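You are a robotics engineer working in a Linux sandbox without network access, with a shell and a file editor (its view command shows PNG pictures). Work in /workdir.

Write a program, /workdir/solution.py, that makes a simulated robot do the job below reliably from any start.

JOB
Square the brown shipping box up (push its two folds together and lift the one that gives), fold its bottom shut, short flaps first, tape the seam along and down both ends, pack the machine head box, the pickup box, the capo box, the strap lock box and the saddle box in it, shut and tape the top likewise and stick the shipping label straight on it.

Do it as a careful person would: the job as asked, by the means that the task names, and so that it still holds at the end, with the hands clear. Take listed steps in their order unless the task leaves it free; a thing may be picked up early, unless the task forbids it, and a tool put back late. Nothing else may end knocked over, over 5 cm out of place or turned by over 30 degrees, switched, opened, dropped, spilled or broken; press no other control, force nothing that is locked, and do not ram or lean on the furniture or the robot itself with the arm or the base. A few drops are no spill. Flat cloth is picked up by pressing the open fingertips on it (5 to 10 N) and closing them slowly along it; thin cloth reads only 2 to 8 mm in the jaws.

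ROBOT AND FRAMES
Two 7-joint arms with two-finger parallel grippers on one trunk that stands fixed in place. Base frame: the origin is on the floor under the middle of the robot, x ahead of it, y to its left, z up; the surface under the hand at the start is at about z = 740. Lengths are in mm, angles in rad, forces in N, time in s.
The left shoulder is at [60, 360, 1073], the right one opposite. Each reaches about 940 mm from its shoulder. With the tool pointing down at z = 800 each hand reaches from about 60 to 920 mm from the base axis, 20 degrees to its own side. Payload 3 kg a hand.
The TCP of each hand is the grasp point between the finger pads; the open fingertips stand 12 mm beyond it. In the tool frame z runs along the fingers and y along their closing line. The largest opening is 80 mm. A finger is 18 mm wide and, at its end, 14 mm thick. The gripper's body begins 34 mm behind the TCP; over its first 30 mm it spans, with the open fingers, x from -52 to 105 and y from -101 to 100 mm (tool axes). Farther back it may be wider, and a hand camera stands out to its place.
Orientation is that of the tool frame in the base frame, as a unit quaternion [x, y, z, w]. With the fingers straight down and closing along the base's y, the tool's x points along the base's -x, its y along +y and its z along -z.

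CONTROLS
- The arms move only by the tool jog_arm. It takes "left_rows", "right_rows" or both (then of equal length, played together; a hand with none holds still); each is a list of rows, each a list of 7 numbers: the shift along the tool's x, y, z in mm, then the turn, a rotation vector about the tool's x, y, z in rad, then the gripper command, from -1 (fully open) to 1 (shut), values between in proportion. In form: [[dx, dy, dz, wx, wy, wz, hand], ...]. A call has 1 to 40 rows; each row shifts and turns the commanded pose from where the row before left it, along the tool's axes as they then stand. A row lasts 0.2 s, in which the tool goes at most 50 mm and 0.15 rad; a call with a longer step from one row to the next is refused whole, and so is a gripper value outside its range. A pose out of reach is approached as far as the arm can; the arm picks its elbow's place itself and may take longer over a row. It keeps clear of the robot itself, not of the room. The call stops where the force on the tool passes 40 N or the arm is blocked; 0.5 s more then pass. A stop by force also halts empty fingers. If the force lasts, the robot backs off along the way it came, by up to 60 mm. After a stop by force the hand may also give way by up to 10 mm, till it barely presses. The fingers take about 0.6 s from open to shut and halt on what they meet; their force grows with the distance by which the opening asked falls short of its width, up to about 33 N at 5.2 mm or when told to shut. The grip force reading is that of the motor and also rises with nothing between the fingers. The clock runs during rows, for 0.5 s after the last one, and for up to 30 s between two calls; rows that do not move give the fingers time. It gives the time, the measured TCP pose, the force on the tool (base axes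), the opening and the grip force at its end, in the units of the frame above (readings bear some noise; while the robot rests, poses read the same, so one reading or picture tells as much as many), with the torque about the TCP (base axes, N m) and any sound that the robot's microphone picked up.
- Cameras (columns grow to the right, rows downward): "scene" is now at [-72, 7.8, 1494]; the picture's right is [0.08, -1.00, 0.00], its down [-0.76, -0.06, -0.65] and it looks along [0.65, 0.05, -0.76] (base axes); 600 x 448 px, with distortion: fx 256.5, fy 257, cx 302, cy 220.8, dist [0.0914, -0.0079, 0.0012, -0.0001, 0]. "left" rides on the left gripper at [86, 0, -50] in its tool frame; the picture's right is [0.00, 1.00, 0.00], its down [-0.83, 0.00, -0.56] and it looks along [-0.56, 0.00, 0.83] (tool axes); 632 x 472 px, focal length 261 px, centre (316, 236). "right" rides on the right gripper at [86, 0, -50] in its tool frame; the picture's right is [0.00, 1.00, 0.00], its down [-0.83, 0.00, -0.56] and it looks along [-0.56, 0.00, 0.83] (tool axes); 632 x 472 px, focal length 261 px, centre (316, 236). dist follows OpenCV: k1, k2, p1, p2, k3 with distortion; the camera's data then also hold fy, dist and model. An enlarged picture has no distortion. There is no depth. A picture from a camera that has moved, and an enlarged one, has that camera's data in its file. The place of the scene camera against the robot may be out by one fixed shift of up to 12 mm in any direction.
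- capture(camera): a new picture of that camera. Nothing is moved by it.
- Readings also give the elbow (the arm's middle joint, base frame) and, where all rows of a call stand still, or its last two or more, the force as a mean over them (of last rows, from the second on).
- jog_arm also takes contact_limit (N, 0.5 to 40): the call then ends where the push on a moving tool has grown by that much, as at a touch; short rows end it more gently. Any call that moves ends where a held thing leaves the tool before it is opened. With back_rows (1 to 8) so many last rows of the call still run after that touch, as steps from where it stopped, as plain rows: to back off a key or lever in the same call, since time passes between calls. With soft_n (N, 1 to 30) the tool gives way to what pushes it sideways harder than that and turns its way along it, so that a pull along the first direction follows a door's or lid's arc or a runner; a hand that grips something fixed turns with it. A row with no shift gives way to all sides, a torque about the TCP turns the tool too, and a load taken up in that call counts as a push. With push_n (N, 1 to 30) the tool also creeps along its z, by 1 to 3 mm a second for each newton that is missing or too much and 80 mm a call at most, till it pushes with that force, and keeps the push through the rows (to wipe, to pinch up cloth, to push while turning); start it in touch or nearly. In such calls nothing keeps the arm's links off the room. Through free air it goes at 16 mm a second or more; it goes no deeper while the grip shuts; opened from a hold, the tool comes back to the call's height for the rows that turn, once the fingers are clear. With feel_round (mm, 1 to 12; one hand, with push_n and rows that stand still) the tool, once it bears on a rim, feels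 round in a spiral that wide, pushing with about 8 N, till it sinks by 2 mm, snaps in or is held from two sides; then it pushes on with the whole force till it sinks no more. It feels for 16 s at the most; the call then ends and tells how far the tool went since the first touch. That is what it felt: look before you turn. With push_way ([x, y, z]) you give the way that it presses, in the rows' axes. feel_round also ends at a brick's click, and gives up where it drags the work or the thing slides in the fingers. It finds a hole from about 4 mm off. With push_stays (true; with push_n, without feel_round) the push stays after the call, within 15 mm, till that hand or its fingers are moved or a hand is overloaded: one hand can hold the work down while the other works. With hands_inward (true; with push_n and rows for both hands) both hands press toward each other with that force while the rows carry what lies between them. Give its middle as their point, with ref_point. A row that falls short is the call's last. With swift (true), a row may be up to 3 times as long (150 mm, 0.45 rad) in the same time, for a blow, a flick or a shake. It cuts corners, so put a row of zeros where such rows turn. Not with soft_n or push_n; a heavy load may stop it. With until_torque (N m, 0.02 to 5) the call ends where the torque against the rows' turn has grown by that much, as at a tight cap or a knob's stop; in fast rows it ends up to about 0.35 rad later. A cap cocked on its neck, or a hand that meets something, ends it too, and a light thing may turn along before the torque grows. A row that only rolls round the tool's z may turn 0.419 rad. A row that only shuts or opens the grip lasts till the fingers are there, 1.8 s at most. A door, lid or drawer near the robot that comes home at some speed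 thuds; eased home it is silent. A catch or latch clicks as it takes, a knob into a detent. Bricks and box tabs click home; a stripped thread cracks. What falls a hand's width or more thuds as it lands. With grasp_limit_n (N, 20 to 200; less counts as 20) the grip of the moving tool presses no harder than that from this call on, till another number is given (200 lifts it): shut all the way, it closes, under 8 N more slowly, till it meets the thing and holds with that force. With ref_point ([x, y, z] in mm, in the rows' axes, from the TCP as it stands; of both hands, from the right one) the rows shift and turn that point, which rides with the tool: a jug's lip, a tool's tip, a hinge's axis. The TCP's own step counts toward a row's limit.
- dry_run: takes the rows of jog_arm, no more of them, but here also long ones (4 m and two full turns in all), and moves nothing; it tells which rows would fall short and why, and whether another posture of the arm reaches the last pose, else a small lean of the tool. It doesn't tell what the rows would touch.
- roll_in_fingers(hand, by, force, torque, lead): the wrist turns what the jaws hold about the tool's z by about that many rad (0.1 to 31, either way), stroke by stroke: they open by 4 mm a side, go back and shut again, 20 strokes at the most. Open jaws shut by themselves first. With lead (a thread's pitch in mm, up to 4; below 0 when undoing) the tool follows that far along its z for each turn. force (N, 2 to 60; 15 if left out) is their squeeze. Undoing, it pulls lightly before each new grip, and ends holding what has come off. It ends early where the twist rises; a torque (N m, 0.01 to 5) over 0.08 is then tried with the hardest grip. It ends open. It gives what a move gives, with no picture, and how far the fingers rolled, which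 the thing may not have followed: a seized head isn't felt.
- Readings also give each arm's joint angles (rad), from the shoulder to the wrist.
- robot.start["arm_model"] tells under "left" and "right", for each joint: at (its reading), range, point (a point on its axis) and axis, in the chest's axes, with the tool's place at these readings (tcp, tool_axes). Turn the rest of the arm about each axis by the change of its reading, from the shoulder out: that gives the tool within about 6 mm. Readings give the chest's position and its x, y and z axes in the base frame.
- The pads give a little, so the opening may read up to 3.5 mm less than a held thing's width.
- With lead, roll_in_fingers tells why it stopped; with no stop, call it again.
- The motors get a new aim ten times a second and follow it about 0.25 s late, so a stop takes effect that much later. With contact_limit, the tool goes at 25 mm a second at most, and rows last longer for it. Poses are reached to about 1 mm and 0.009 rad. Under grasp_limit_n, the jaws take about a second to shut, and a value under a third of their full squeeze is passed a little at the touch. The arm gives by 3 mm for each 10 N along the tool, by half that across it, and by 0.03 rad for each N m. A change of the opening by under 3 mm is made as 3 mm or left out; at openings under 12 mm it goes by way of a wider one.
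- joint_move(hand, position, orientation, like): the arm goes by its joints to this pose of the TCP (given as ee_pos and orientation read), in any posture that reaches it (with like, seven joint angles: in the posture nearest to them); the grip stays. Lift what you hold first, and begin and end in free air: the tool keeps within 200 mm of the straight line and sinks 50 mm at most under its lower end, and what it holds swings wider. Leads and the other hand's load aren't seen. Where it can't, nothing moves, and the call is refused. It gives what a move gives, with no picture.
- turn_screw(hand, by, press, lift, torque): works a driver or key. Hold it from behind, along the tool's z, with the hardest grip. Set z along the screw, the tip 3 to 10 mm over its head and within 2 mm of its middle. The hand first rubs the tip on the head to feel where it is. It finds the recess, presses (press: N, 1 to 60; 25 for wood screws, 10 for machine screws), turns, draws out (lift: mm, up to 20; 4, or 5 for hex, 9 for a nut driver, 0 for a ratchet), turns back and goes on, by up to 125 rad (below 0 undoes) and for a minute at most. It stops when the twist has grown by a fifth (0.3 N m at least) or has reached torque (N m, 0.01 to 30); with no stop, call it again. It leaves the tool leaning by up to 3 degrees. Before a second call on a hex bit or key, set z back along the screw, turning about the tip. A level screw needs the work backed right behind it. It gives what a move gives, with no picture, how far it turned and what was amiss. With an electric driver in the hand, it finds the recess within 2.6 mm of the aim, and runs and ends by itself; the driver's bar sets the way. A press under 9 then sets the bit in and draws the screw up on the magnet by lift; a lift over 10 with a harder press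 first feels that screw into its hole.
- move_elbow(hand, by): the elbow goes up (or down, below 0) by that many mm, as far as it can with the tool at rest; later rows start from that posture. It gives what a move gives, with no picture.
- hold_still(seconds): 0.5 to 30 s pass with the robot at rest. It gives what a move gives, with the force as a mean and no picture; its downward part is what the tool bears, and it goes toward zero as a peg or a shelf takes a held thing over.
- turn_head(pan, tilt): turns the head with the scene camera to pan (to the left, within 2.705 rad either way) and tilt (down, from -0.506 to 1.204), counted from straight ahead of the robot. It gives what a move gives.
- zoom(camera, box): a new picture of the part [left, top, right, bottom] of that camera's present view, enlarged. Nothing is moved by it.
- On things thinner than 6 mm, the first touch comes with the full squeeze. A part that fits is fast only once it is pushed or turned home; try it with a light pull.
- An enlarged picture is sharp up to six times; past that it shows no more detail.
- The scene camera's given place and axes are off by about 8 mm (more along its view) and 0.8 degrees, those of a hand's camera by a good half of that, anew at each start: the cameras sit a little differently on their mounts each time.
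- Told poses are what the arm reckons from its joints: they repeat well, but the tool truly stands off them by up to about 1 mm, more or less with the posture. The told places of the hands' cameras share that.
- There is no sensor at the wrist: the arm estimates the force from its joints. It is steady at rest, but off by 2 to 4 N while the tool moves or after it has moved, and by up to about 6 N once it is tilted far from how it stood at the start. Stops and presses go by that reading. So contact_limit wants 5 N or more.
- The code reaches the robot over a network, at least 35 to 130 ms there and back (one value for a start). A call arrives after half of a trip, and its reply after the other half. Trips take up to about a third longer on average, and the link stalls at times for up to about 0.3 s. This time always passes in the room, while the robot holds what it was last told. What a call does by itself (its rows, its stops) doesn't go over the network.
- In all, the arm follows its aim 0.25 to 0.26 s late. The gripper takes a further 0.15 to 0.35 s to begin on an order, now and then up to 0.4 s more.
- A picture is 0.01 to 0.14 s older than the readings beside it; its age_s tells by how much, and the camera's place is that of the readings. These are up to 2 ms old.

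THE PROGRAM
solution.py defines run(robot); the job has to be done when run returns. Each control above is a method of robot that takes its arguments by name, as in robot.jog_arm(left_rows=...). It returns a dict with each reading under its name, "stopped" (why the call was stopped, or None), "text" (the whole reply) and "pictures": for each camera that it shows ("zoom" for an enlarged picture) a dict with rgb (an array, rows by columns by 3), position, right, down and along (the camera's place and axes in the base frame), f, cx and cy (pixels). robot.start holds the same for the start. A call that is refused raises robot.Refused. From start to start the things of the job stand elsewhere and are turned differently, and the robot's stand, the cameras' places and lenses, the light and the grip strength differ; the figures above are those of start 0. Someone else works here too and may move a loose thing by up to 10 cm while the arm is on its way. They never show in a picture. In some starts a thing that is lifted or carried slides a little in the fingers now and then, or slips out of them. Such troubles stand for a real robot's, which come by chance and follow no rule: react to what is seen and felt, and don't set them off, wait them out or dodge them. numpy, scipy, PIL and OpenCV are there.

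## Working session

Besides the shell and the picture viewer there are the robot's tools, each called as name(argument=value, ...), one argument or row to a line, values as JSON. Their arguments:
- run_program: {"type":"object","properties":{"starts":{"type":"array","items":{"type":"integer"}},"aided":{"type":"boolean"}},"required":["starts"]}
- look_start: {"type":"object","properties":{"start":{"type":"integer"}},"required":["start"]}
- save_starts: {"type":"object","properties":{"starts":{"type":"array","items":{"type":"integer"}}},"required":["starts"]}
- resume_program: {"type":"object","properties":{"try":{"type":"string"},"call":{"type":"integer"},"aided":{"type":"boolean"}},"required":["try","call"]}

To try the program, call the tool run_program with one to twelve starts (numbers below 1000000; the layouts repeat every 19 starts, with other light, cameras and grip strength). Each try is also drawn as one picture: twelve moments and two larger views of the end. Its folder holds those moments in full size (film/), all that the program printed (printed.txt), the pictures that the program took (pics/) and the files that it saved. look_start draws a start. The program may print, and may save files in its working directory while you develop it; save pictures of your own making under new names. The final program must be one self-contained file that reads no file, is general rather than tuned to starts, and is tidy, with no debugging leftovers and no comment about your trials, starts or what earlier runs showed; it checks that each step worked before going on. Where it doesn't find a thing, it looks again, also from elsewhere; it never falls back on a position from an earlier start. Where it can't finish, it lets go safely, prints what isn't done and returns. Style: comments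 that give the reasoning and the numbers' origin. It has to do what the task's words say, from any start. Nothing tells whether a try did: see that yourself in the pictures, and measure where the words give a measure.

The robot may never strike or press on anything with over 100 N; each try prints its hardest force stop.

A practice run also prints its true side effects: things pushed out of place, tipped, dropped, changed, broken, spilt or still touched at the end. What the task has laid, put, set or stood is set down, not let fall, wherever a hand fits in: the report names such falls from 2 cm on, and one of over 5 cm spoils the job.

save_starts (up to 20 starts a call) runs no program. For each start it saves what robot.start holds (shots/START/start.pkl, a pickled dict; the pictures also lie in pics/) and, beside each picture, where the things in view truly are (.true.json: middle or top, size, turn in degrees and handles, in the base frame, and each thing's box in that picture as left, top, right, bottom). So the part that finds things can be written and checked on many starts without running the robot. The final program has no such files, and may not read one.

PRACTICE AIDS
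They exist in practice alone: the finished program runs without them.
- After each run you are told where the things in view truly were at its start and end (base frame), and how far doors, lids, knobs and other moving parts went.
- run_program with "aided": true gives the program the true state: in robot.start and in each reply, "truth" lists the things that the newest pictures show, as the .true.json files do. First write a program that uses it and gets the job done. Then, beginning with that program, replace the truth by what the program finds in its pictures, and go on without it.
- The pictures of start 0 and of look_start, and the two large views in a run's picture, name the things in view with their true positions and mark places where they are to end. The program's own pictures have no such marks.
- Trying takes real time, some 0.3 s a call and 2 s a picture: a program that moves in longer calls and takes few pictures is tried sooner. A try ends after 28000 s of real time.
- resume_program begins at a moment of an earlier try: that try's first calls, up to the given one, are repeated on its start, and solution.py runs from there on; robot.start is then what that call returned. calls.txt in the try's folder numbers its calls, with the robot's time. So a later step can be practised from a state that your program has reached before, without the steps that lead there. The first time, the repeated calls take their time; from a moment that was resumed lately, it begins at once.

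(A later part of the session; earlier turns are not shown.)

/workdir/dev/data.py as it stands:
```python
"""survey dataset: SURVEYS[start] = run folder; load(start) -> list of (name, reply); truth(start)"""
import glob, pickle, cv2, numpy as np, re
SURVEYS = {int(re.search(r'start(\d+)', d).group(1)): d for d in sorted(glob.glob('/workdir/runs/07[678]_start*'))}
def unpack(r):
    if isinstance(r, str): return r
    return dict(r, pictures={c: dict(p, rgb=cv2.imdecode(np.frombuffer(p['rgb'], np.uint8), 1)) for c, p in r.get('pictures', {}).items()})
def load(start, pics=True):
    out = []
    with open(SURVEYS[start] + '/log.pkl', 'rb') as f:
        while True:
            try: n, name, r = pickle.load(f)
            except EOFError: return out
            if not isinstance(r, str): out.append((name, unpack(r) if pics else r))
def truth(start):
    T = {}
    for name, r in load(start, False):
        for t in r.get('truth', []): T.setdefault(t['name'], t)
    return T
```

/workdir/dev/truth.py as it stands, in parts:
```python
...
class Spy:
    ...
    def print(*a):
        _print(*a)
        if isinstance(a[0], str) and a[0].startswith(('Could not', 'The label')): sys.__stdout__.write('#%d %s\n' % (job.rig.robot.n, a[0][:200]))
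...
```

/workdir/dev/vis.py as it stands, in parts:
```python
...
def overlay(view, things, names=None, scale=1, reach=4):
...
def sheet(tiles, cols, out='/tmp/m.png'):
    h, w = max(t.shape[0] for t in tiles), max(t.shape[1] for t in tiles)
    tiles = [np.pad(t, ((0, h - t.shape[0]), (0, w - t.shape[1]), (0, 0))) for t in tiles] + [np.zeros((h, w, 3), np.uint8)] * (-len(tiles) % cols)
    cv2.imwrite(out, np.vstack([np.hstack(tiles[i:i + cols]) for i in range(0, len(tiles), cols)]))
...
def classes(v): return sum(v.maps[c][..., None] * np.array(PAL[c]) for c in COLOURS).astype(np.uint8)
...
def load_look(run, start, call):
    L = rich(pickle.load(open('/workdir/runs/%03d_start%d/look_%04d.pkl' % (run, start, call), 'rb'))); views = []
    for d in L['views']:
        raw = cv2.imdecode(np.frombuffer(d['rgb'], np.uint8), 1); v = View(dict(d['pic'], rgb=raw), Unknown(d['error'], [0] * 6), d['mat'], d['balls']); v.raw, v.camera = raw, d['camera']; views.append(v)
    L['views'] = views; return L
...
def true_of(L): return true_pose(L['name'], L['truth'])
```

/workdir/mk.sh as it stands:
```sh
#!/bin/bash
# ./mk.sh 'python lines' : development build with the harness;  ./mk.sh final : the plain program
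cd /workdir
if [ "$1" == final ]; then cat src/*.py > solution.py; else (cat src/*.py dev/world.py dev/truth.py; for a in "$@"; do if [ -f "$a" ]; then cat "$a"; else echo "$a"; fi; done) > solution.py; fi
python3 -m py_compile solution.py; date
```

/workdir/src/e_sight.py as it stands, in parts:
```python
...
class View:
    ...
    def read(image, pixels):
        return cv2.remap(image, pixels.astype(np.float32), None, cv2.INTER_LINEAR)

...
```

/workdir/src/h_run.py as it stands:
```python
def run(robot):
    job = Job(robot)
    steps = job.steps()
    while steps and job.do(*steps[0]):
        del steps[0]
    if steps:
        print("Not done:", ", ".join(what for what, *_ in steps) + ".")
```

run_program(
  starts=[57,58,59,60,61,62,63,64,65,66,67,68],
  aided=true,
)

```text
start 57: the program ran to its end; ended at 1183 s after 625 calls; force stops 0; side effects: none; picture: runs/084_start57/film.png
truly, at the start (base frame, mm): brown shipping box middle [506.0, 141.0, 742.0], turned -83.0 degrees; machine head box middle [596.0, 389.0, 759.0], turned 7.0 degrees; brown shipping box inside top [462.0, 136.0, 829.0], turned -83.0 degrees; pickup box middle [367.0, 341.0, 758.0], turned -40.0 degrees; capo box middle [478.0, 414.0, 754.0], turned -96.0 degrees; strap lock box middle [774.0, 234.0, 755.0], turned -43.0 degrees; saddle box middle [742.0, 114.0, 752.0], turned -127.0 degrees; shipping label middle [761.0, -362.0, 815.0], turned -118.0 degrees; red tape gun middle [565.0, -212.0, 769.0], turned -1.0 degrees; brown shipping box back top flap middle [621.0, -18.0, 752.0], turned to 0.0 degrees (shut 90.0, open 0.0); brown shipping box back wall middle [527.0, -29.0, 752.0], turned to 178.0 degrees (shut 90.0, open 0.0); brown shipping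 box back bottom flap middle [434.0, -41.0, 752.0], turned to 0.0 degrees (shut 90.0, open 0.0); brown shipping box left top flap middle [592.0, 181.0, 749.0], turned to 0.0 degrees (shut 90.0, open 0.0); brown shipping box front top flap middle [600.0, 153.0, 742.0], turned to 0.0 degrees (shut 90.0, open 0.0); label feeder middle [784.0, -374.0, 777.0], turned -118.0 degrees; brown shipping box left wall middle [503.0, 170.0, 749.0], turned to 2.0 degrees (shut 90.0, open 0.0)
truly, at the end (base frame, mm): brown shipping box middle [451.0, -19.0, 792.0], turned 134.0 degrees; machine head box middle [438.0, 93.0, 766.0], turned -136.0 degrees; brown shipping box inside top [515.0, 42.0, 748.0], turned 134.0 degrees; capo box middle [520.0, 54.0, 757.0], turned -136.0 degrees; strap lock box middle [505.0, 34.0, 786.0], turned 45.0 degrees; saddle box middle [504.0, 33.0, 814.0], turned 44.0 degrees; shipping label middle [493.0, 21.0, 845.0], turned 44.0 degrees; brown shipping box right top flap middle [464.0, 95.0, 839.0], turned to 89.9 degrees (shut 90.0, open 0.0)
truly, parts that move: brown shipping box back top flap turns from 90 (shut) to 0 (open) degrees: 0 at the start, 0 to 90.3 on the way, 90.1 at the end; brown shipping box back wall turns from 90 (shut) to 0 (open) degrees: 178 at the start, 82.6 to 178 on the way, 90.2 at the end; brown shipping box back bottom flap turns from 90 (shut) to 0 (open) degrees: 0 at the start, -8.9 to 90.3 on the way, 90 at the end; brown shipping box left top flap turns from 90 (shut) to 0 (open) degrees: 0 at the start, -1.7 to 90 on the way, 89.9 at the end; brown shipping box front top flap turns from 90 (shut) to 0 (open) degrees: 0 at the start, -0.5 to 90.3 on the way, 90.2 at the end; brown shipping box left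 wall turns from 90 (shut) to 0 (open) degrees: 2 at the start, 2 to 97.5 on the way, 89.8 at the end; brown shipping box left bottom flap turns from 90 (shut) to 0 (open) degrees: 0 at the start, -0.1 to 90.7 on the way, 89.7 at the end; brown shipping box front bottom flap turns from 90 (shut) to 0 (open) degrees: 0 at the start, -0.1 to 90.3 on the way, 90 at the end
survey benc 702 44 0.2 (0.94) cart [ 0.3 -0.5] -0.3 (1.00) leaf 858 111 -96.9 (0.99) tape [-1.8 -1.8] -0.3 (0.81) labe [ 0.6 -2.8] -0.0 (0.92) mach [-2.3 -1.2] -0.8 (0.82) pick [-0.5  2.2] -0.3 (0.69) capo [-1.2  1.3] 0.1 (0.90) stra [1.2 0.5] -0.2 (0.95) sadd [0.4 1.1] -0.2 (0.83)

start 58: the simulator could not run this start; take another

start 59: the program ran to its end; ended at 1403 s after 731 calls; force stops 0; side effects: none; picture: runs/084_start59/film.png
truly, at the start (base frame, mm): brown shipping box middle [459.0, 257.0, 742.0], turned -100.0 degrees; machine head box middle [453.0, 470.0, 759.0], turned -93.0 degrees; brown shipping box inside top [415.0, 265.0, 829.0], turned -100.0 degrees; pickup box middle [362.0, 564.0, 758.0], turned 108.0 degrees; capo box middle [572.0, 526.0, 754.0], turned 76.0 degrees; strap lock box middle [672.0, 427.0, 755.0], turned -145.0 degrees; saddle box middle [748.0, 289.0, 752.0], turned -82.0 degrees; shipping label middle [744.0, -273.0, 815.0], turned -112.0 degrees; brown shipping box back top flap middle [521.0, 71.0, 752.0], turned to 0.0 degrees (shut 90.0, open 0.0); brown shipping box back wall middle [428.0, 88.0, 752.0], turned to 178.0 degrees (shut 90.0, open 0.0); brown shipping box back bottom flap middle [335.0, 105.0, 752.0], turned to 0.0 degrees (shut 90.0, open 0.0); red tape gun middle [512.0, -154.0, 769.0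], turned -5.0 degrees; brown shipping box left bottom flap middle [375.0, 302.0, 749.0], turned to 0.0 degrees (shut 90.0, open 0.0); brown shipping box front top flap middle [551.0, 240.0, 742.0], turned to 0.0 degrees (shut 90.0, open 0.0); brown shipping box left wall middle [464.0, 286.0, 749.0], turned to 2.0 degrees (shut 90.0, open 0.0); brown shipping box left top flap middle [553.0, 269.0, 749.0], turned to 0.0 degrees (shut 90.0, open 0.0)
truly, at the end (base frame, mm): brown shipping box middle [426.0, 36.0, 792.0], turned 137.0 degrees; machine head box middle [431.0, 162.0, 766.0], turned -124.0 degrees; pickup box middle [564.0, 53.0, 765.0], turned -134.0 degrees; capo box middle [472.0, 89.0, 757.0], turned -132.0 degrees; strap lock box middle [477.0, 91.0, 786.0], turned 46.0 degrees; saddle box middle [475.0, 89.0, 814.0], turned 47.0 degrees; shipping label middle [471.0, 72.0, 845.0], turned 47.0 degrees; brown shipping box right top flap middle [433.0, 151.0, 839.0], turned to 89.9 degrees (shut 90.0, open 0.0); brown shipping box right wall middle [401.0, 180.0, 792.0], turned to 89.8 degrees (shut 90.0, open 0.0)
truly, parts that move: brown shipping box back top flap turns from 90 (shut) to 0 (open) degrees: 0 at the start, 0 to 90.3 on the way, 90.1 at the end; brown shipping box back wall turns from 90 (shut) to 0 (open) degrees: 178 at the start, 82 to 178 on the way, 90.2 at the end; brown shipping box back bottom flap turns from 90 (shut) to 0 (open) degrees: 0 at the start, -8.8 to 90.3 on the way, 90 at the end; brown shipping box left bottom flap turns from 90 (shut) to 0 (open) degrees: 0 at the start, 0 to 91 on the way, 89.7 at the end; brown shipping box front top flap turns from 90 (shut) to 0 (open) degrees: 0 at the start, -0.4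 to 90.3 on the way, 90.1 at the end; brown shipping box left wall turns from 90 (shut) to 0 (open) degrees: 2 at the start, 2 to 98 on the way, 89.8 at the end; brown shipping box left top flap turns from 90 (shut) to 0 (open) degrees: 0 at the start, -1 to 90 on the way, 89.9 at the end; brown shipping box front bottom flap turns from 90 (shut) to 0 (open) degrees: 0 at the start, -0.1 to 90.3 on the way, 90 at the end
survey benc 703 141 -0.3 (0.93) cart [-0.4  0.2] 0.6 (0.99) leaf 856 213 -89.7 (0.99) tape [ 0.7 -1.2] -0.1 (0.86) labe [1.5 0.8] 0.7 (0.94) mach [-1.5 -1.8] 0.1 (0.77) pick [-1.8 -2.3] 0.5 (0.78) capo [-1.2 -1.9] -0.1 (0.73) stra [ 0.1 -2.6] 0.3 (0.79) sadd [-2.3 -0.4] 0.5 (0.81)
#331 Could not pack the pickup box: stopped (left hand): the held thing left the tool; the commanded pose is now the measured one.
#409 Could not pack the capo box: the capo box does not stay in its place.
#447 Could not pack the capo box: the capo box does not stay in its place.
#483 Could not pack the strap lock box: the strap lock box is not in the fingers.
#584 Could not tape its top: stopped in row 7 (right hand): the held thing left the tool; the commanded pose is now the measured one.

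start 60: the program ran to its end; ended at 1196 s after 635 calls; force stops 0; side effects: none; picture: runs/084_start60/film.png
truly, at the start (base frame, mm): brown shipping box middle [535.0, 171.0, 742.0], turned -90.0 degrees; machine head box middle [510.0, 380.0, 759.0], turned -86.0 degrees; brown shipping box inside top [490.0, 171.0, 829.0], turned -90.0 degrees; pickup box middle [407.0, 358.0, 758.0], turned 89.0 degrees; capo box middle [626.0, 448.0, 754.0], turned -21.0 degrees; strap lock box middle [722.0, 413.0, 755.0], turned -74.0 degrees; saddle box middle [731.0, 27.0, 752.0], turned -78.0 degrees; shipping label middle [680.0, -380.0, 815.0], turned -90.0 degrees; brown shipping box left bottom flap middle [445.0, 200.0, 749.0], turned to 0.0 degrees (shut 90.0, open 0.0); brown shipping box left wall middle [535.0, 200.0, 749.0], turned to 2.0 degrees (shut 90.0, open 0.0); brown shipping box back bottom flap middle [441.0, -1.0, 752.0], turned to 0.0 degrees (shut 90.0, open 0.0); brown shipping box front bottom flap middle [441.0, 171.0, 742.0], turned to 0.0 degrees (shut 90.0, open 0.0); brown shipping box back wall middle [535.0, -1.0, 752.0], turned to 178.0 degrees (shut 90.0, open 0.0); brown shipping box left top flap middle [625.0, 200.0, 749.0], turned to 0.0 degrees (shut 90.0, open 0.0); red tape gun middle [549.0, -216.0, 769.0], turned 2.0 degrees; brown shipping box front top flap middle [629.0, 171.0, 742.0], turned to 0.0 degrees (shut 90.0, open 0.0)
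truly, at the end (base frame, mm): brown shipping box middle [437.0, 0.0, 792.0], turned 135.0 degrees; machine head box middle [424.0, 112.0, 766.0], turned 46.0 degrees; brown shipping box inside top [499.0, 62.0, 748.0], turned 135.0 degrees; pickup box middle [573.0, 16.0, 765.0], turned 42.0 degrees; capo box middle [490.0, 57.0, 757.0], turned 44.0 degrees; strap lock box middle [491.0, 55.0, 786.0], turned -135.0 degrees; saddle box middle [492.0, 54.0, 814.0], turned 44.0 degrees; shipping label middle [680.0, -380.0, 815.0], turned -90.0 degrees; brown shipping box right top flap middle [448.0, 115.0, 841.0], turned to 87.6 degrees (shut 90.0, open 0.0); brown shipping box right wall middle [417.0, 146.0, 792.0], turned to 89.7 degrees (shut 90.0, open 0.0)
truly, parts that move: brown shipping box left bottom flap turns from 90 (shut) to 0 (open) degrees: 0 at the start, -0.1 to 90.6 on the way, 89.7 at the end; brown shipping box left wall turns from 90 (shut) to 0 (open) degrees: 2 at the start, 2 to 97.5 on the way, 89.7 at the end; brown shipping box back bottom flap turns from 90 (shut) to 0 (open) degrees: 0 at the start, -9.6 to 90.3 on the way, 90 at the end; brown shipping box front bottom flap turns from 90 (shut) to 0 (open) degrees: 0 at the start, 0 to 90.3 on the way, 90 at the end; brown shipping box back wall turns from 90 (shut) to 0 (open) degrees: 178 at the start, 82.5 to 178 on the way, 90.3 at the end; brown shipping box left top flap turns from 90 (shut) to 0 (open) degrees: 0 at the start, -1.2 to 89.9 on the way, 87.6 at the end; brown shipping box front top flap turns from 90 (shut) to 0 (open) degrees: 0 at the start, -0.2 to 90.1 on the way, 51.6 at the end; brown shipping box back top flap turns from 90 (shut) to 0 (open) degrees: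 0 at the start, -0.3 to 90.1 on the way, 51.7 at the end
survey benc 753 44 -0.0 (0.96) cart [ 0.6 -0.5] 0.0 (1.00) leaf 875 130 -90.0 (0.98) tape [-1.4 -2.2] -0.1 (0.91) labe [ 0.  -2.3] 0.1 (0.89) mach [-0.5  0. ] 0.1 (0.88) pick [-0.4 -0.4] 0.0 (0.73) capo [-0.2  0.5] -0.1 (0.92) stra [ 0.3 -0.3] -1.1 (0.86) sadd [1.2 0.3] 0.3 (0.78)
#524 Could not tape its top: the right arm would meet a joint's limit.
#572 Could not tape its top: the right arm would meet a joint's limit.
#620 Could not tape its top: the right arm would meet a joint's limit.
FAILED step 15

start 61: the simulator could not run this start; take another

start 62: the program ran to its end; ended at 256 s after 173 calls; force stops 0; side effects: none; picture: runs/084_start62/film.png
truly, at the start (base frame, mm): machine head box middle [466.0, 447.0, 759.0], turned 77.0 degrees; brown shipping box inside top [503.0, 169.0, 829.0], turned -111.0 degrees; pickup box middle [367.0, 376.0, 758.0], turned -101.0 degrees; capo box middle [723.0, 410.0, 754.0], turned -135.0 degrees; strap lock box middle [612.0, 436.0, 755.0], turned -180.0 degrees; saddle box middle [782.0, 246.0, 752.0], turned 165.0 degrees; shipping label middle [750.0, -374.0, 815.0], turned -52.0 degrees; brown shipping box back wall middle [484.0, -7.0, 752.0], turned to 178.0 degrees (shut 90.0, open 0.0); brown shipping box back top flap middle [572.0, -40.0, 752.0], turned to 0.0 degrees (shut 90.0, open 0.0); brown shipping box back bottom flap middle [396.0, 26.0, 752.0], turned to 0.0 degrees (shut 90.0, open 0.0); red tape gun middle [602.0, -175.0, 769.0], turned -2.0 degrees; brown shipping box left bottom flap middle [470.0, 213.0, 749.0], turned to 0.0 degrees (shut 90.0, open 0.0); brown shipping box front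 top flap middle [633.0, 120.0, 742.0], turned to 0.0 degrees (shut 90.0, open 0.0); brown shipping box left wall middle [555.0, 181.0, 749.0], turned to 2.0 degrees (shut 90.0, open 0.0); brown shipping box front bottom flap middle [456.0, 187.0, 742.0], turned to 0.0 degrees (shut 90.0, open 0.0); brown shipping box left top flap middle [640.0, 149.0, 749.0], turned to 0.0 degrees (shut 90.0, open 0.0)
truly, at the end (base frame, mm): machine head box middle [466.0, 447.0, 759.0], turned 77.0 degrees; brown shipping box inside top [493.0, 169.0, 829.0], turned -114.0 degrees; pickup box middle [367.0, 376.0, 758.0], turned -101.0 degrees; capo box middle [723.0, 410.0, 754.0], turned -135.0 degrees; strap lock box middle [612.0, 436.0, 755.0], turned -180.0 degrees; saddle box middle [782.0, 246.0, 752.0], turned 165.0 degrees; shipping label middle [750.0, -374.0, 815.0], turned -52.0 degrees; brown shipping box left bottom flap middle [468.0, 226.0, 790.0], turned to 0.0 degrees (shut 90.0, open 0.0)
truly, parts that move: brown shipping box back wall turns from 90 (shut) to 0 (open) degrees: 178 at the start, 82.5 to 178 on the way, 148.9 at the end; brown shipping box back top flap turns from 90 (shut) to 0 (open) degrees: 0 at the start, 0 to 0 on the way, 0 at the end; brown shipping box back bottom flap turns from 90 (shut) to 0 (open) degrees: 0 at the start, 0 to 1.4 on the way, 1.4 at the end; brown shipping box left bottom flap turns from 90 (shut) to 0 (open) degrees: 0 at the start, 0 to 0 on the way, 0 at the end; brown shipping box front top flap turns from 90 (shut) to 0 (open) degrees: 0 at the start, 0 to 0.4 on the way, 0.4 at the end; brown shipping box left wall turns from 90 (shut) to 0 (open) degrees: 2 at the start, 2 to 97.5 on the way, 31.1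 at the end; brown shipping box front bottom flap turns from 90 (shut) to 0 (open) degrees: 0 at the start, 0 to 0.3 on the way, 0.3 at the end; brown shipping box left top flap turns from 90 (shut) to 0 (open) degrees: 0 at the start, 0 to 0 on the way, 0 at the end
survey benc 702 43 -0.1 (0.94) cart [0.7 0.3] -0.2 (1.00) leaf 884 215 -88.5 (0.99) tape [ 0.3 -1.6] -0.5 (0.82) labe [-0.7 -2.3] -0.3 (0.88) mach [-0.2 -0.2] 0.1 (0.74) pick [-0.3 -0. ] -0.1 (0.78) capo [-0.6  0.4] -0.1 (0.73) stra [-0.6 -0.5] -0.9 (0.94) sadd [0.7 0.5] -0.0 (0.83)
#102 Could not stand it bottom up: no free way for the right arm.
#135 Could not stand it bottom up: no free way for the right arm.
#169 Could not stand it bottom up: no free way for the right arm.
FAILED step 3

start 63: the program ran to its end; ended at 160 s after 73 calls; force stops 0; side effects: none; picture: runs/084_start63/film.png
truly, at the start (base frame, mm): brown shipping box middle [535.0, 171.0, 742.0], turned -90.0 degrees; machine head box middle [726.0, 376.0, 759.0], turned -90.0 degrees; brown shipping box inside top [490.0, 171.0, 829.0], turned -90.0 degrees; pickup box middle [411.0, 440.0, 758.0], turned -83.0 degrees; capo box middle [594.0, 447.0, 754.0], turned -87.0 degrees; strap lock box middle [798.0, 248.0, 755.0], turned -62.0 degrees; saddle box middle [821.0, 36.0, 752.0], turned -68.0 degrees; shipping label middle [680.0, -380.0, 815.0], turned -90.0 degrees; brown shipping box back bottom flap middle [441.0, -1.0, 752.0], turned to 0.0 degrees (shut 90.0, open 0.0); brown shipping box back wall middle [535.0, -1.0, 752.0], turned to 178.0 degrees (shut 90.0, open 0.0); brown shipping box left bottom flap middle [445.0, 200.0, 749.0], turned to 0.0 degrees (shut 90.0, open 0.0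); brown shipping box left wall middle [535.0, 200.0, 749.0], turned to 2.0 degrees (shut 90.0, open 0.0); brown shipping box front bottom flap middle [441.0, 171.0, 742.0], turned to 0.0 degrees (shut 90.0, open 0.0); red tape gun middle [549.0, -216.0, 769.0], turned 2.0 degrees; brown shipping box left top flap middle [625.0, 200.0, 749.0], turned to 0.0 degrees (shut 90.0, open 0.0); brown shipping box back top flap middle [629.0, -1.0, 752.0], turned to 0.0 degrees (shut 90.0, open 0.0)
truly, at the end (base frame, mm): brown shipping box middle [535.0, 171.0, 742.0], turned -90.0 degrees; machine head box middle [726.0, 376.0, 759.0], turned -90.0 degrees; brown shipping box inside top [490.0, 171.0, 829.0], turned -90.0 degrees; pickup box middle [411.0, 440.0, 758.0], turned -83.0 degrees; capo box middle [594.0, 447.0, 754.0], turned -87.0 degrees; strap lock box middle [798.0, 248.0, 755.0], turned -62.0 degrees; saddle box middle [821.0, 36.0, 752.0], turned -68.0 degrees; shipping label middle [680.0, -380.0, 815.0], turned -90.0 degrees
truly, parts that move: brown shipping box back bottom flap turns from 90 (shut) to 0 (open) degrees: 0 at the start, 0 to 0 on the way, 0 at the end; brown shipping box back wall turns from 90 (shut) to 0 (open) degrees: 178 at the start, 178 to 178 on the way, 178 at the end; brown shipping box left bottom flap turns from 90 (shut) to 0 (open) degrees: 0 at the start, 0 to 0 on the way, 0 at the end; brown shipping box left wall turns from 90 (shut) to 0 (open) degrees: 2 at the start, 2 to 2 on the way, 2 at the end; brown shipping box front bottom flap turns from 90 (shut) to 0 (open) degrees: 0 at the start, 0 to 0 on the way, 0 at the end; brown shipping box left top flap turns from 90 (shut) to 0 (open) degrees: 0 at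 the start, 0 to 0 on the way, 0 at the end; brown shipping box back top flap turns from 90 (shut) to 0 (open) degrees: 0 at the start, 0 to 0 on the way, 0 at the end; brown shipping box front top flap turns from 90 (shut) to 0 (open) degrees: 0 at the start, 0 to 0 on the way, 0 at the end
#24 Could not find the things: the leaflet is not to be seen.
#47 Could not find the things: the leaflet is not to be seen.
#70 Could not find the things: the leaflet is not to be seen.
FAILED step 0

start 64: the simulator could not run this start; take another

start 65: the simulator could not run this start; take another

start 66: the simulator could not run this start; take another

start 67: the program ran to its end; ended at 1328 s after 693 calls; force stops 0; side effects: none; picture: runs/084_start67/film.png
truly, at the start (base frame, mm): brown shipping box middle [535.0, 171.0, 742.0], turned -90.0 degrees; machine head box middle [733.0, 194.0, 759.0], turned -51.0 degrees; brown shipping box inside top [490.0, 171.0, 829.0], turned -90.0 degrees; pickup box middle [531.0, 372.0, 758.0], turned -179.0 degrees; capo box middle [585.0, 459.0, 754.0], turned 119.0 degrees; strap lock box middle [734.0, 356.0, 755.0], turned -129.0 degrees; saddle box middle [720.0, 15.0, 752.0], turned 67.0 degrees; shipping label middle [680.0, -380.0, 815.0], turned -90.0 degrees; brown shipping box back bottom flap middle [441.0, -1.0, 752.0], turned to 0.0 degrees (shut 90.0, open 0.0); brown shipping box back wall middle [535.0, -1.0, 752.0], turned to 178.0 degrees (shut 90.0, open 0.0); brown shipping box back top flap middle [629.0, -1.0, 752.0], turned to 0.0 degrees (shut 90.0, open 0.0); red tape gun middle [548.0, -216.0, 769.0], turned 2.0 degrees; brown shipping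 box front bottom flap middle [441.0, 171.0, 742.0], turned to 0.0 degrees (shut 90.0, open 0.0); brown shipping box left bottom flap middle [445.0, 200.0, 749.0], turned to 0.0 degrees (shut 90.0, open 0.0); brown shipping box left wall middle [535.0, 200.0, 749.0], turned to 2.0 degrees (shut 90.0, open 0.0); brown shipping box front top flap middle [629.0, 171.0, 742.0], turned to 0.0 degrees (shut 90.0, open 0.0)
truly, at the end (base frame, mm): brown shipping box middle [451.0, -18.0, 792.0], turned 134.0 degrees; machine head box middle [440.0, 97.0, 766.0], turned 44.0 degrees; brown shipping box inside top [514.0, 43.0, 748.0], turned 134.0 degrees; pickup box middle [557.0, -33.0, 765.0], turned 45.0 degrees; capo box middle [520.0, 56.0, 757.0], turned 44.0 degrees; strap lock box middle [506.0, 36.0, 786.0], turned 45.0 degrees; saddle box middle [507.0, 37.0, 814.0], turned -136.0 degrees; shipping label middle [500.0, 16.0, 845.0], turned 43.0 degrees; brown shipping box right top flap middle [463.0, 96.0, 839.0], turned to 89.8 degrees (shut 90.0, open 0.0)
truly, parts that move: brown shipping box back bottom flap turns from 90 (shut) to 0 (open) degrees: 0 at the start, -9.6 to 90.3 on the way, 90 at the end; brown shipping box back wall turns from 90 (shut) to 0 (open) degrees: 178 at the start, 83.1 to 178 on the way, 90.2 at the end; brown shipping box back top flap turns from 90 (shut) to 0 (open) degrees: 0 at the start, -0.3 to 90.3 on the way, 90.1 at the end; brown shipping box front bottom flap turns from 90 (shut) to 0 (open) degrees: 0 at the start, -0.4 to 90.3 on the way, 90 at the end; brown shipping box left bottom flap turns from 90 (shut) to 0 (open) degrees: 0 at the start, -0.3 to 90.2 on the way, 89.7 at the end; brown shipping box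 left wall turns from 90 (shut) to 0 (open) degrees: 2 at the start, 2 to 96.9 on the way, 89.8 at the end; brown shipping box front top flap turns from 90 (shut) to 0 (open) degrees: 0 at the start, -0.7 to 90.3 on the way, 90.1 at the end; brown shipping box left top flap turns from 90 (shut) to 0 (open) degrees: 0 at the start, -2.5 to 90 on the way, 89.8 at the end
survey benc 752 43 -0.3 (0.96) cart [ 1.  -0.4] 0.3 (1.00) leaf 876 130 -90.4 (0.98) tape [ 0.9 -2.3] 0.3 (0.90) labe [ 2.4 -2.1] 0.3 (0.91) mach [-0.4  0.2] -0.0 (0.90) pick [ 1.5 -0.2] -0.3 (0.73) capo [-1.3 -1.5] 0.1 (0.87) stra [ 0.5 -1.2] 0.9 (0.81) sadd [-0.2  0.7] 0.1 (0.87)
#212 Could not tape its bottom: no posture of the arms serves for the move.

start 68: the simulator could not run this start; take another
```

```bash
cd /workdir; ls -d runs/084*; for s in 58 61 64 65 66 68; do echo "-- $s"; ls runs/084_start$s 2>/dev/null | head -5; done; free -m | head -2; cut -c1-330 /tmp/f1.txt
```

```text
runs/084_start57
runs/084_start58
runs/084_start59
runs/084_start60
runs/084_start61
runs/084_start62
runs/084_start63
runs/084_start64
runs/084_start65
runs/084_start66
runs/084_start67
runs/084_start68
-- 58
log.pkl
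look_0006.pkl
look_0008.pkl
look_0010.pkl
look_0012.pkl
-- 61
log.pkl
look_0006.pkl
look_0008.pkl
look_0010.pkl
look_0012.pkl
-- 64
log.pkl
look_0006.pkl
look_0008.pkl
look_0010.pkl
look_0012.pkl
-- 65
log.pkl
look_0006.pkl
look_0008.pkl
look_0010.pkl
look_0012.pkl
-- 66
log.pkl
look_0006.pkl
look_0008.pkl
look_0010.pkl
look_0012.pkl
-- 68
log.pkl
look_0006.pkl
look_0008.pkl
look_0010.pkl
look_0012.pkl
               total        used        free      shared  buff/cache   available
Mem:            3984         341        3366          13         505        3643
L1 [1 W(491,69,-43)n7:-0.0 W(515,45,-46)n1:0.4 W(491,69,-43)n5:0.2 W(515,45,-46)n1:0.4 <gun [ -3. -38.] 0> 1.5#2 <mach l -> 660,420>] [6 0.2#1 0.2#0] [7 0.2#2] [9 0.4#4] [10 0.4#6 <pick r -> 500,-410> 1.5#2] [11 1.1#72 1.5#8 <capo l -> 660,420> -0.2#5] clock 810 cpu 167 [('make_room>work_place>reserve_at', 60), ('make_room>clear
Traceback (most recent call last):
  File "/workdir/dev/fake.py", line 82, in <module>
  File "/workdir/src/g_job.py", line 175, in make_room
  File "/workdir/src/g_job.py", line 180, in clear_goods
object address  : 0x7f53560cf7e0
object refcount : 3
object type     : 0x55bdd60c7610
object type name: Failed
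object repr     : Failed('TIMEOUT')
lost sys.stderr
```

```bash
cd /workdir; dmesg 2>/dev/null | grep -i -E "killed process|out of memory" | tail -8 | cut -c1-220; for s in 58 61 64 65 66 68; do echo "-- $s $(grep '^== ' runs/084_start$s/trace.txt | tail -1)"; tail -1 runs/084_start$s/trace.txt | cut -c1-140; done; grep '^== ' runs/084_start57/trace.txt | cut -c1-90
```

```text
-- 58 == step 0 at call 0, clock 0, real 0: find the things
   plan (0, 25) 1.5
-- 61 == step 0 at call 0, clock 0, real 0: find the things
   plan (0, 25) 1.5
-- 64 == step 0 at call 0, clock 0, real 0: find the things
   plan (0, 25) 1.5
-- 65 == step 1 at call 33, clock 45, real 747: make room
== step 1 at call 33, clock 45, real 747: make room
-- 66 == step 0 at call 0, clock 0, real 0: find the things
   plan (0, 25) 1.5
-- 68 == step 1 at call 38, clock 54, real 758: make room
== step 1 at call 38, clock 54, real 758: make room
== step 0 at call 0, clock 0, real 0: find the things
== step 1 at call 37, clock 52, real 760: make room
== step 2 at call 52, clock 76, real 920: open the flat carton
== step 3 at call 75, clock 151, real 1016: stand it bottom up
== step 4 at call 101, clock 190, real 1081: set it square
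== step 5 at call 124, clock 225, real 1161: fold its bottom shut
== step 6 at call 163, clock 308, real 1337: tape its bottom
== step 7 at call 239, clock 473, real 1667: turn it over
== step 8 at call 269, clock 529, real 1756: set it back in its place
== step 9 at call 301, clock 587, real 1849: pack the machine head box
== step 10 at call 337, clock 658, real 1950: pack the pickup box
== step 11 at call 370, clock 725, real 2057: pack the capo box
== step 12 at call 396, clock 766, real 2127: pack the strap lock box
== step 13 at call 421, clock 808, real 2187: pack the saddle box
== step 14 at call 445, clock 846, real 2257: fold its top shut
== step 15 at call 478, clock 920, real 2432: tape its top
== step 16 at call 546, clock 1056, real 2739: lay the label on it
== step 17 at call 576, clock 1122, real 2896: press the label down
```

```bash
cd /workdir; ./mk.sh 'SAVE=False' 'UNTIL=0'; /usr/bin/time -v python3 dev/smoke.py 6 full 2>&1 | grep -E "Maximum res|Elapsed|User time" || (python3 - <<'E'
import subprocess, resource
subprocess.run(['python3','dev/smoke.py','6','full']); r=resource.getrusage(resource.RUSAGE_CHILDREN); print(r.ru_maxrss/1024,'MB',r.ru_utime)
E
)
```

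```text
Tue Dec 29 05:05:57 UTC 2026
survey benc 751 42 0.0 (0.85) cart [ 0.1 -0. ] 0.0 (1.00) leaf 872 130 -90.0 (0.99) tape [ 0.  -0.1] -0.0 (1.00) labe [ 0.1 -0.2] 0.0 (0.97) mach [0.1 0.1] -0.0 (0.99) pick [0. 0.] 0.0 (0.99) capo [0.1 0. ] -0.1 (0.99) stra [0.1 0.1] -0.0 (0.99) sadd [0.1 0.1] 0.0 (0.98)
smoke ended
376.8984375 MB 17.722163
```

```bash
cd /workdir; awk '/^== step 10/,/^== step 13/' runs/084_start59/trace.txt | grep -v "move(\|grip(" | cut -c1-175 | head -70
```

```text
== step 10 at call 314, clock 663, real 2016: pack the pickup box
   plan ('left', 1, 0, 0) 0.9
   676 #324 key = self.ready({key: within(befo l F[ 1.2 -0.1  1.1] d[ 0.1  0.  -0.3] w78.2
   look #326 pickup box sl share 0.85 of 276 moved [-4.5 -1.6] 0.1  ERR [ 2.6 -0.5] 0.4  3s
   684 #329 in_line = take({hand: width}, 20)  l F[0.9 0.9 2. ] d[-0.3  0.1  0.2] w46.9
   plan (-1, 6) -0.2
   NOTE #331 joint_move ['stopped (left hand): the held thing left the tool; the commanded pose is now the measured one']
   posture off by 0.16
Could not pack the pickup box: stopped (left hand): the held thing left the tool; the commanded pose is now the measured one.
   plan 0 1.5
   look #346 pickup box s share 0.69 of 318 moved [-33.5 -65.3] -72.5  ERR [0.5 2.4] 0.5  2s
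   plan ('left', 1, 0, 0) 1.5
   719 #349 key = self.ready({key: within(befo l F[ 0.3  0.  -0.1] d[0.  0.1 0.4] w77.9
   look #351 pickup box sl share 0.79 of 594 moved [0.3 0.8] 0.4  ERR [0.2 1.5] 0.1  2s
   727 #354 in_line = take({hand: width}, 20)  l F[ 0.4 -0.6  1.3] d[0.2 0.1 0. ] w46.9
   plan (-1, 6) -0.1
   posture off by 0.14
   posture off by 0.18
   look #360 carton slr share 0.62 of 2309 moved [-5.7  1.7] -0.8  ERR [-0.1  0.3] 0.1 BOX [429.0, 32.0, 792.0] y137.0 t90 bbf:90.1 fbf:90.1 lbf:89.9 lw:89.8 rw:89.8 8s
== step 11 at call 370, clock 767, real 2167: pack the capo box
   plan ('left', 1, 0, 0) 1.5
   posture off by 0.13
   778 #379 key = self.ready({key: within(befo l F[ 0.3 -0.7 -0.9] d[-0.1 -0.8  0. ] w70.0
   look #381 capo box UNSEEN ['scene', 'left']
   look #385 capo box s share 0.66 of 324 moved [-19.2   9.1] -0.1  ERR [-1.7 -1.8] 0.2  2s
   plan ('left', 1, 0, 0) 1.5
   look #389 capo box UNSEEN ['scene', 'left']
   look #393 capo box s share 0.68 of 324 moved [-19.2   9. ] 0.1  ERR [-1.7 -1.8] 0.1  2s
   plan ('left', 1, 0, 0) 1.5
   look #397 capo box UNSEEN ['scene', 'left']
   look #401 capo box s share 0.66 of 324 moved [-19.1   9.1] -0.1  ERR [-1.7 -1.8] 0.1  1s
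   plan ('left', 1, 0, 0) 1.5
   look #405 capo box UNSEEN ['scene', 'left']
   look #409 capo box s share 0.65 of 324 moved [-19.2   9.1] 0.0  ERR [-1.7 -1.8] 0.1  2s
Could not pack the capo box: the capo box does not stay in its place.
   plan ('left', 1, 0, 0) 1.5
   look #419 capo box UNSEEN ['scene', 'left']
   look #423 capo box s share 0.65 of 324 moved [-19.2   9.1] 0.0  ERR [-1.7 -1.8] 0.1  2s
   plan ('left', 1, 0, 0) 1.5
   look #427 capo box UNSEEN ['scene', 'left']
   look #431 capo box s share 0.65 of 324 moved [-19.2   9.1] -0.0  ERR [-1.7 -1.8] 0.1  2s
   plan ('left', 1, 0, 0) 1.5
   look #435 capo box UNSEEN ['scene', 'left']
   look #439 capo box s share 0.66 of 324 moved [-19.2   9.1] 0.0  ERR [-1.7 -1.7] 0.1  2s
   plan ('left', 1, 0, 0) 1.5
   look #443 capo box UNSEEN ['scene', 'left']
   look #447 capo box s share 0.65 of 324 moved [-19.2   9.1] -0.0  ERR [-1.7 -1.8] 0.1  2s
Could not pack the capo box: the capo box does not stay in its place.
   plan ('left', 1, 0, 0) 1.5
   look #457 capo box sl share 0.52 of 588 moved [ 0.2 -2.4] 0.3  ERR [-1.8  0.6] -0.2  3s
   891 #460 in_line = take({hand: width}, 20)  l F[1.  0.2 0.7] d[-0.1 -0.1 -0.2] w39.1
   plan (1, -8) -0.2
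   posture off by 0.11
   look #466 carton slr share 0.75 of 2145 moved [-6.2  2.6] -0.5  ERR [-0.8  0.7] 0.6 BOX [426.0, 39.0, 792.0] y137.0 t90 bbf:90.1 fbf:90.1 lbf:89.8 lw:89.8 rw:89.8 8s
   NOTE #468 jog_arm ["stopped in row 3 (left hand): the force on the tool changed by as much as was asked; the commanded pose now lies on the row's line, as far along as the 
== step 12 at call 470, clock 914, real 2379: pack the strap lock box
   plan ('left', 1, 0, 0) 1.5
   925 #478 key = self.ready({key: within(befo l F[ 0.1  0.1 -2.3] d[ 0.5  0.4 -0.3] w71.7
   look #480 strap lock box sl share 0.64 of 522 moved [-1.1  0.1] 0.0  ERR [ 1.  -2.8] 0.3  2s
   934 #483 in_line = take({hand: width}, 20)  l F[-0.3 -0.8  0.7] d[-0.2 -0.1  0.2] w0.0
Could not pack the strap lock box: the strap lock box is not in the fingers.
   look #490 strap lock box s share 0.80 of 288 moved [-92.5 -20.2] 3.8  ERR [ 0.1 -3.2] 0.5  1s
   plan ('left', 1, 0, 0) 1.5
   952 #495 key = self.ready({key: within(befo l F[-0.8  1.2  0.2] d[ 0.1 -0.2  0. ] w71.4
   look #497 strap lock box sl share 0.60 of 516 moved [-1.2  0. ] 0.2  ERR [ 1.2 -3.2] 0.3  2s
   959 #500 in_line = take({hand: width}, 20)  l F[1.2 0.6 1.2] d[-0.1  0.3  0.1] w40.8
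   plan (1, 0) 0.8
   look #507 carton slr share 0.71 of 1937 moved [-0.2  0.4] 0.1  ERR [-0.6  0.3] 0.6 BOX [426.0, 39.0, 792.0] y137.0 t90 bbf:90.1 fbf:90.1 lbf:89.8 lw:89.8 rw:89.8 6s
== step 13 at call 511, clock 981, real 2471: pack the saddle box
```

```bash
cd /workdir; cat dev/vis.py | cut -c1-230 | sed -n 1,100p | grep -n "^def \|^class " ; sed -n '/^def load_look/,/^def classes/p' dev/vis.py | cut -c1-260 | head -50
```

```text
9:def balls_of(r, camera):
15:def mat_tint(rgb):
17:def survey_views(s):
30:def overlay(view, things, names=None, scale=1, reach=4):
44:def sheet(tiles, cols, out='/tmp/m.png'):
48:def off(a, b, period=360):
50:def calibrated(s):
55:def ortho(view, z=TABLE, S=0.7, box=(150, 1250, -750, 750)):
61:class Canned:
79:def classes(v): return sum(v.maps[c][..., None] * np.array(PAL[c]) for c in COLOURS).astype(np.uint8)
80:def rich(x):
85:def load_look(run, start, call):
90:def relook(L, *form):
93:def true_of(L): return true_pose(L['name'], L['truth'])
def load_look(run, start, call):
    L = rich(pickle.load(open('/workdir/runs/%03d_start%d/look_%04d.pkl' % (run, start, call), 'rb'))); views = []
    for d in L['views']:
        raw = cv2.imdecode(np.frombuffer(d['rgb'], np.uint8), 1); v = View(dict(d['pic'], rgb=raw), Unknown(d['error'], [0] * 6), d['mat'], d['balls']); v.raw, v.camera = raw, d['camera']; views.append(v)
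    L['views'] = views; return L
def relook(L, *form):
    s = Sight.__new__(Sight); s.things = dict(L['things']); s.things[L['name']] = L['before']; s.round_about = lambda *a: L['views']
    return s, s.look(L['name'], *form)
def true_of(L): return true_pose(L['name'], L['truth'])
```

```bash
cd /workdir; sed -n 30,47p dev/vis.py | cut -c1-250; cat > /tmp/v.py <<'E'
exec(open('/workdir/dev/vis.py').read())
L = load_look(84, 59, 381); th = dict(L['things']); t = true_of(L); th[L['name']] = (t, th[L['name']][1])
tiles = []
for v in L['views']: tiles += [overlay(v, th, [L['name']]), classes(v)]
sheet(tiles, 2)
E
python3 /tmp/v.py
```

```text
def overlay(view, things, names=None, scale=1, reach=4):
    im = cv2.resize(view.raw[:, :, ::-1], None, fx=scale, fy=scale, interpolation=cv2.INTER_CUBIC).copy()
    placed = {n: moved(s, p) for n, (p, s) in things.items()}
    for n in names or placed:
        if all(s.vague for s in placed[n]): continue
        others = [s for k, ss in placed.items() if k != n for s in ss if s.colour]
        part, own, px, nr, sc, _ = view.outline(placed[n], others, np.clip(np.ptp(corners(ORIGIN, placed[n]), axis=0).max() / 25, 6, 30))
        for col in {placed[n][k].colour for k in part}:
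            k = np.array([placed[n][j].colour == col for j in part]); off, clear = view.steps_along(col, px[k], nr[k], np.clip(reach / sc[k], 3, 60))
            for p, d, o, c in zip(px[k], nr[k], off, clear):
                a = tuple(((p + 0.5) * scale * 16 - 8).astype(int)); b = tuple(((p + o * d + 0.5) * scale * 16 - 8).astype(int))
                if c: cv2.line(im, a, b, (255, 255, 0), 1, cv2.LINE_AA, 4)
                cv2.circle(im, a, 16, (0, 255, 0) if c else (255, 0, 255), -1, cv2.LINE_AA, 4)
    return im
def sheet(tiles, cols, out='/tmp/m.png'):
    h, w = max(t.shape[0] for t in tiles), max(t.shape[1] for t in tiles)
    tiles = [np.pad(t, ((0, h - t.shape[0]), (0, w - t.shape[1]), (0, 0))) for t in tiles] + [np.zeros((h, w, 3), np.uint8)] * (-len(tiles) % cols)
    cv2.imwrite(out, np.vstack([np.hstack(tiles[i:i + cols]) for i in range(0, len(tiles), cols)]))
```

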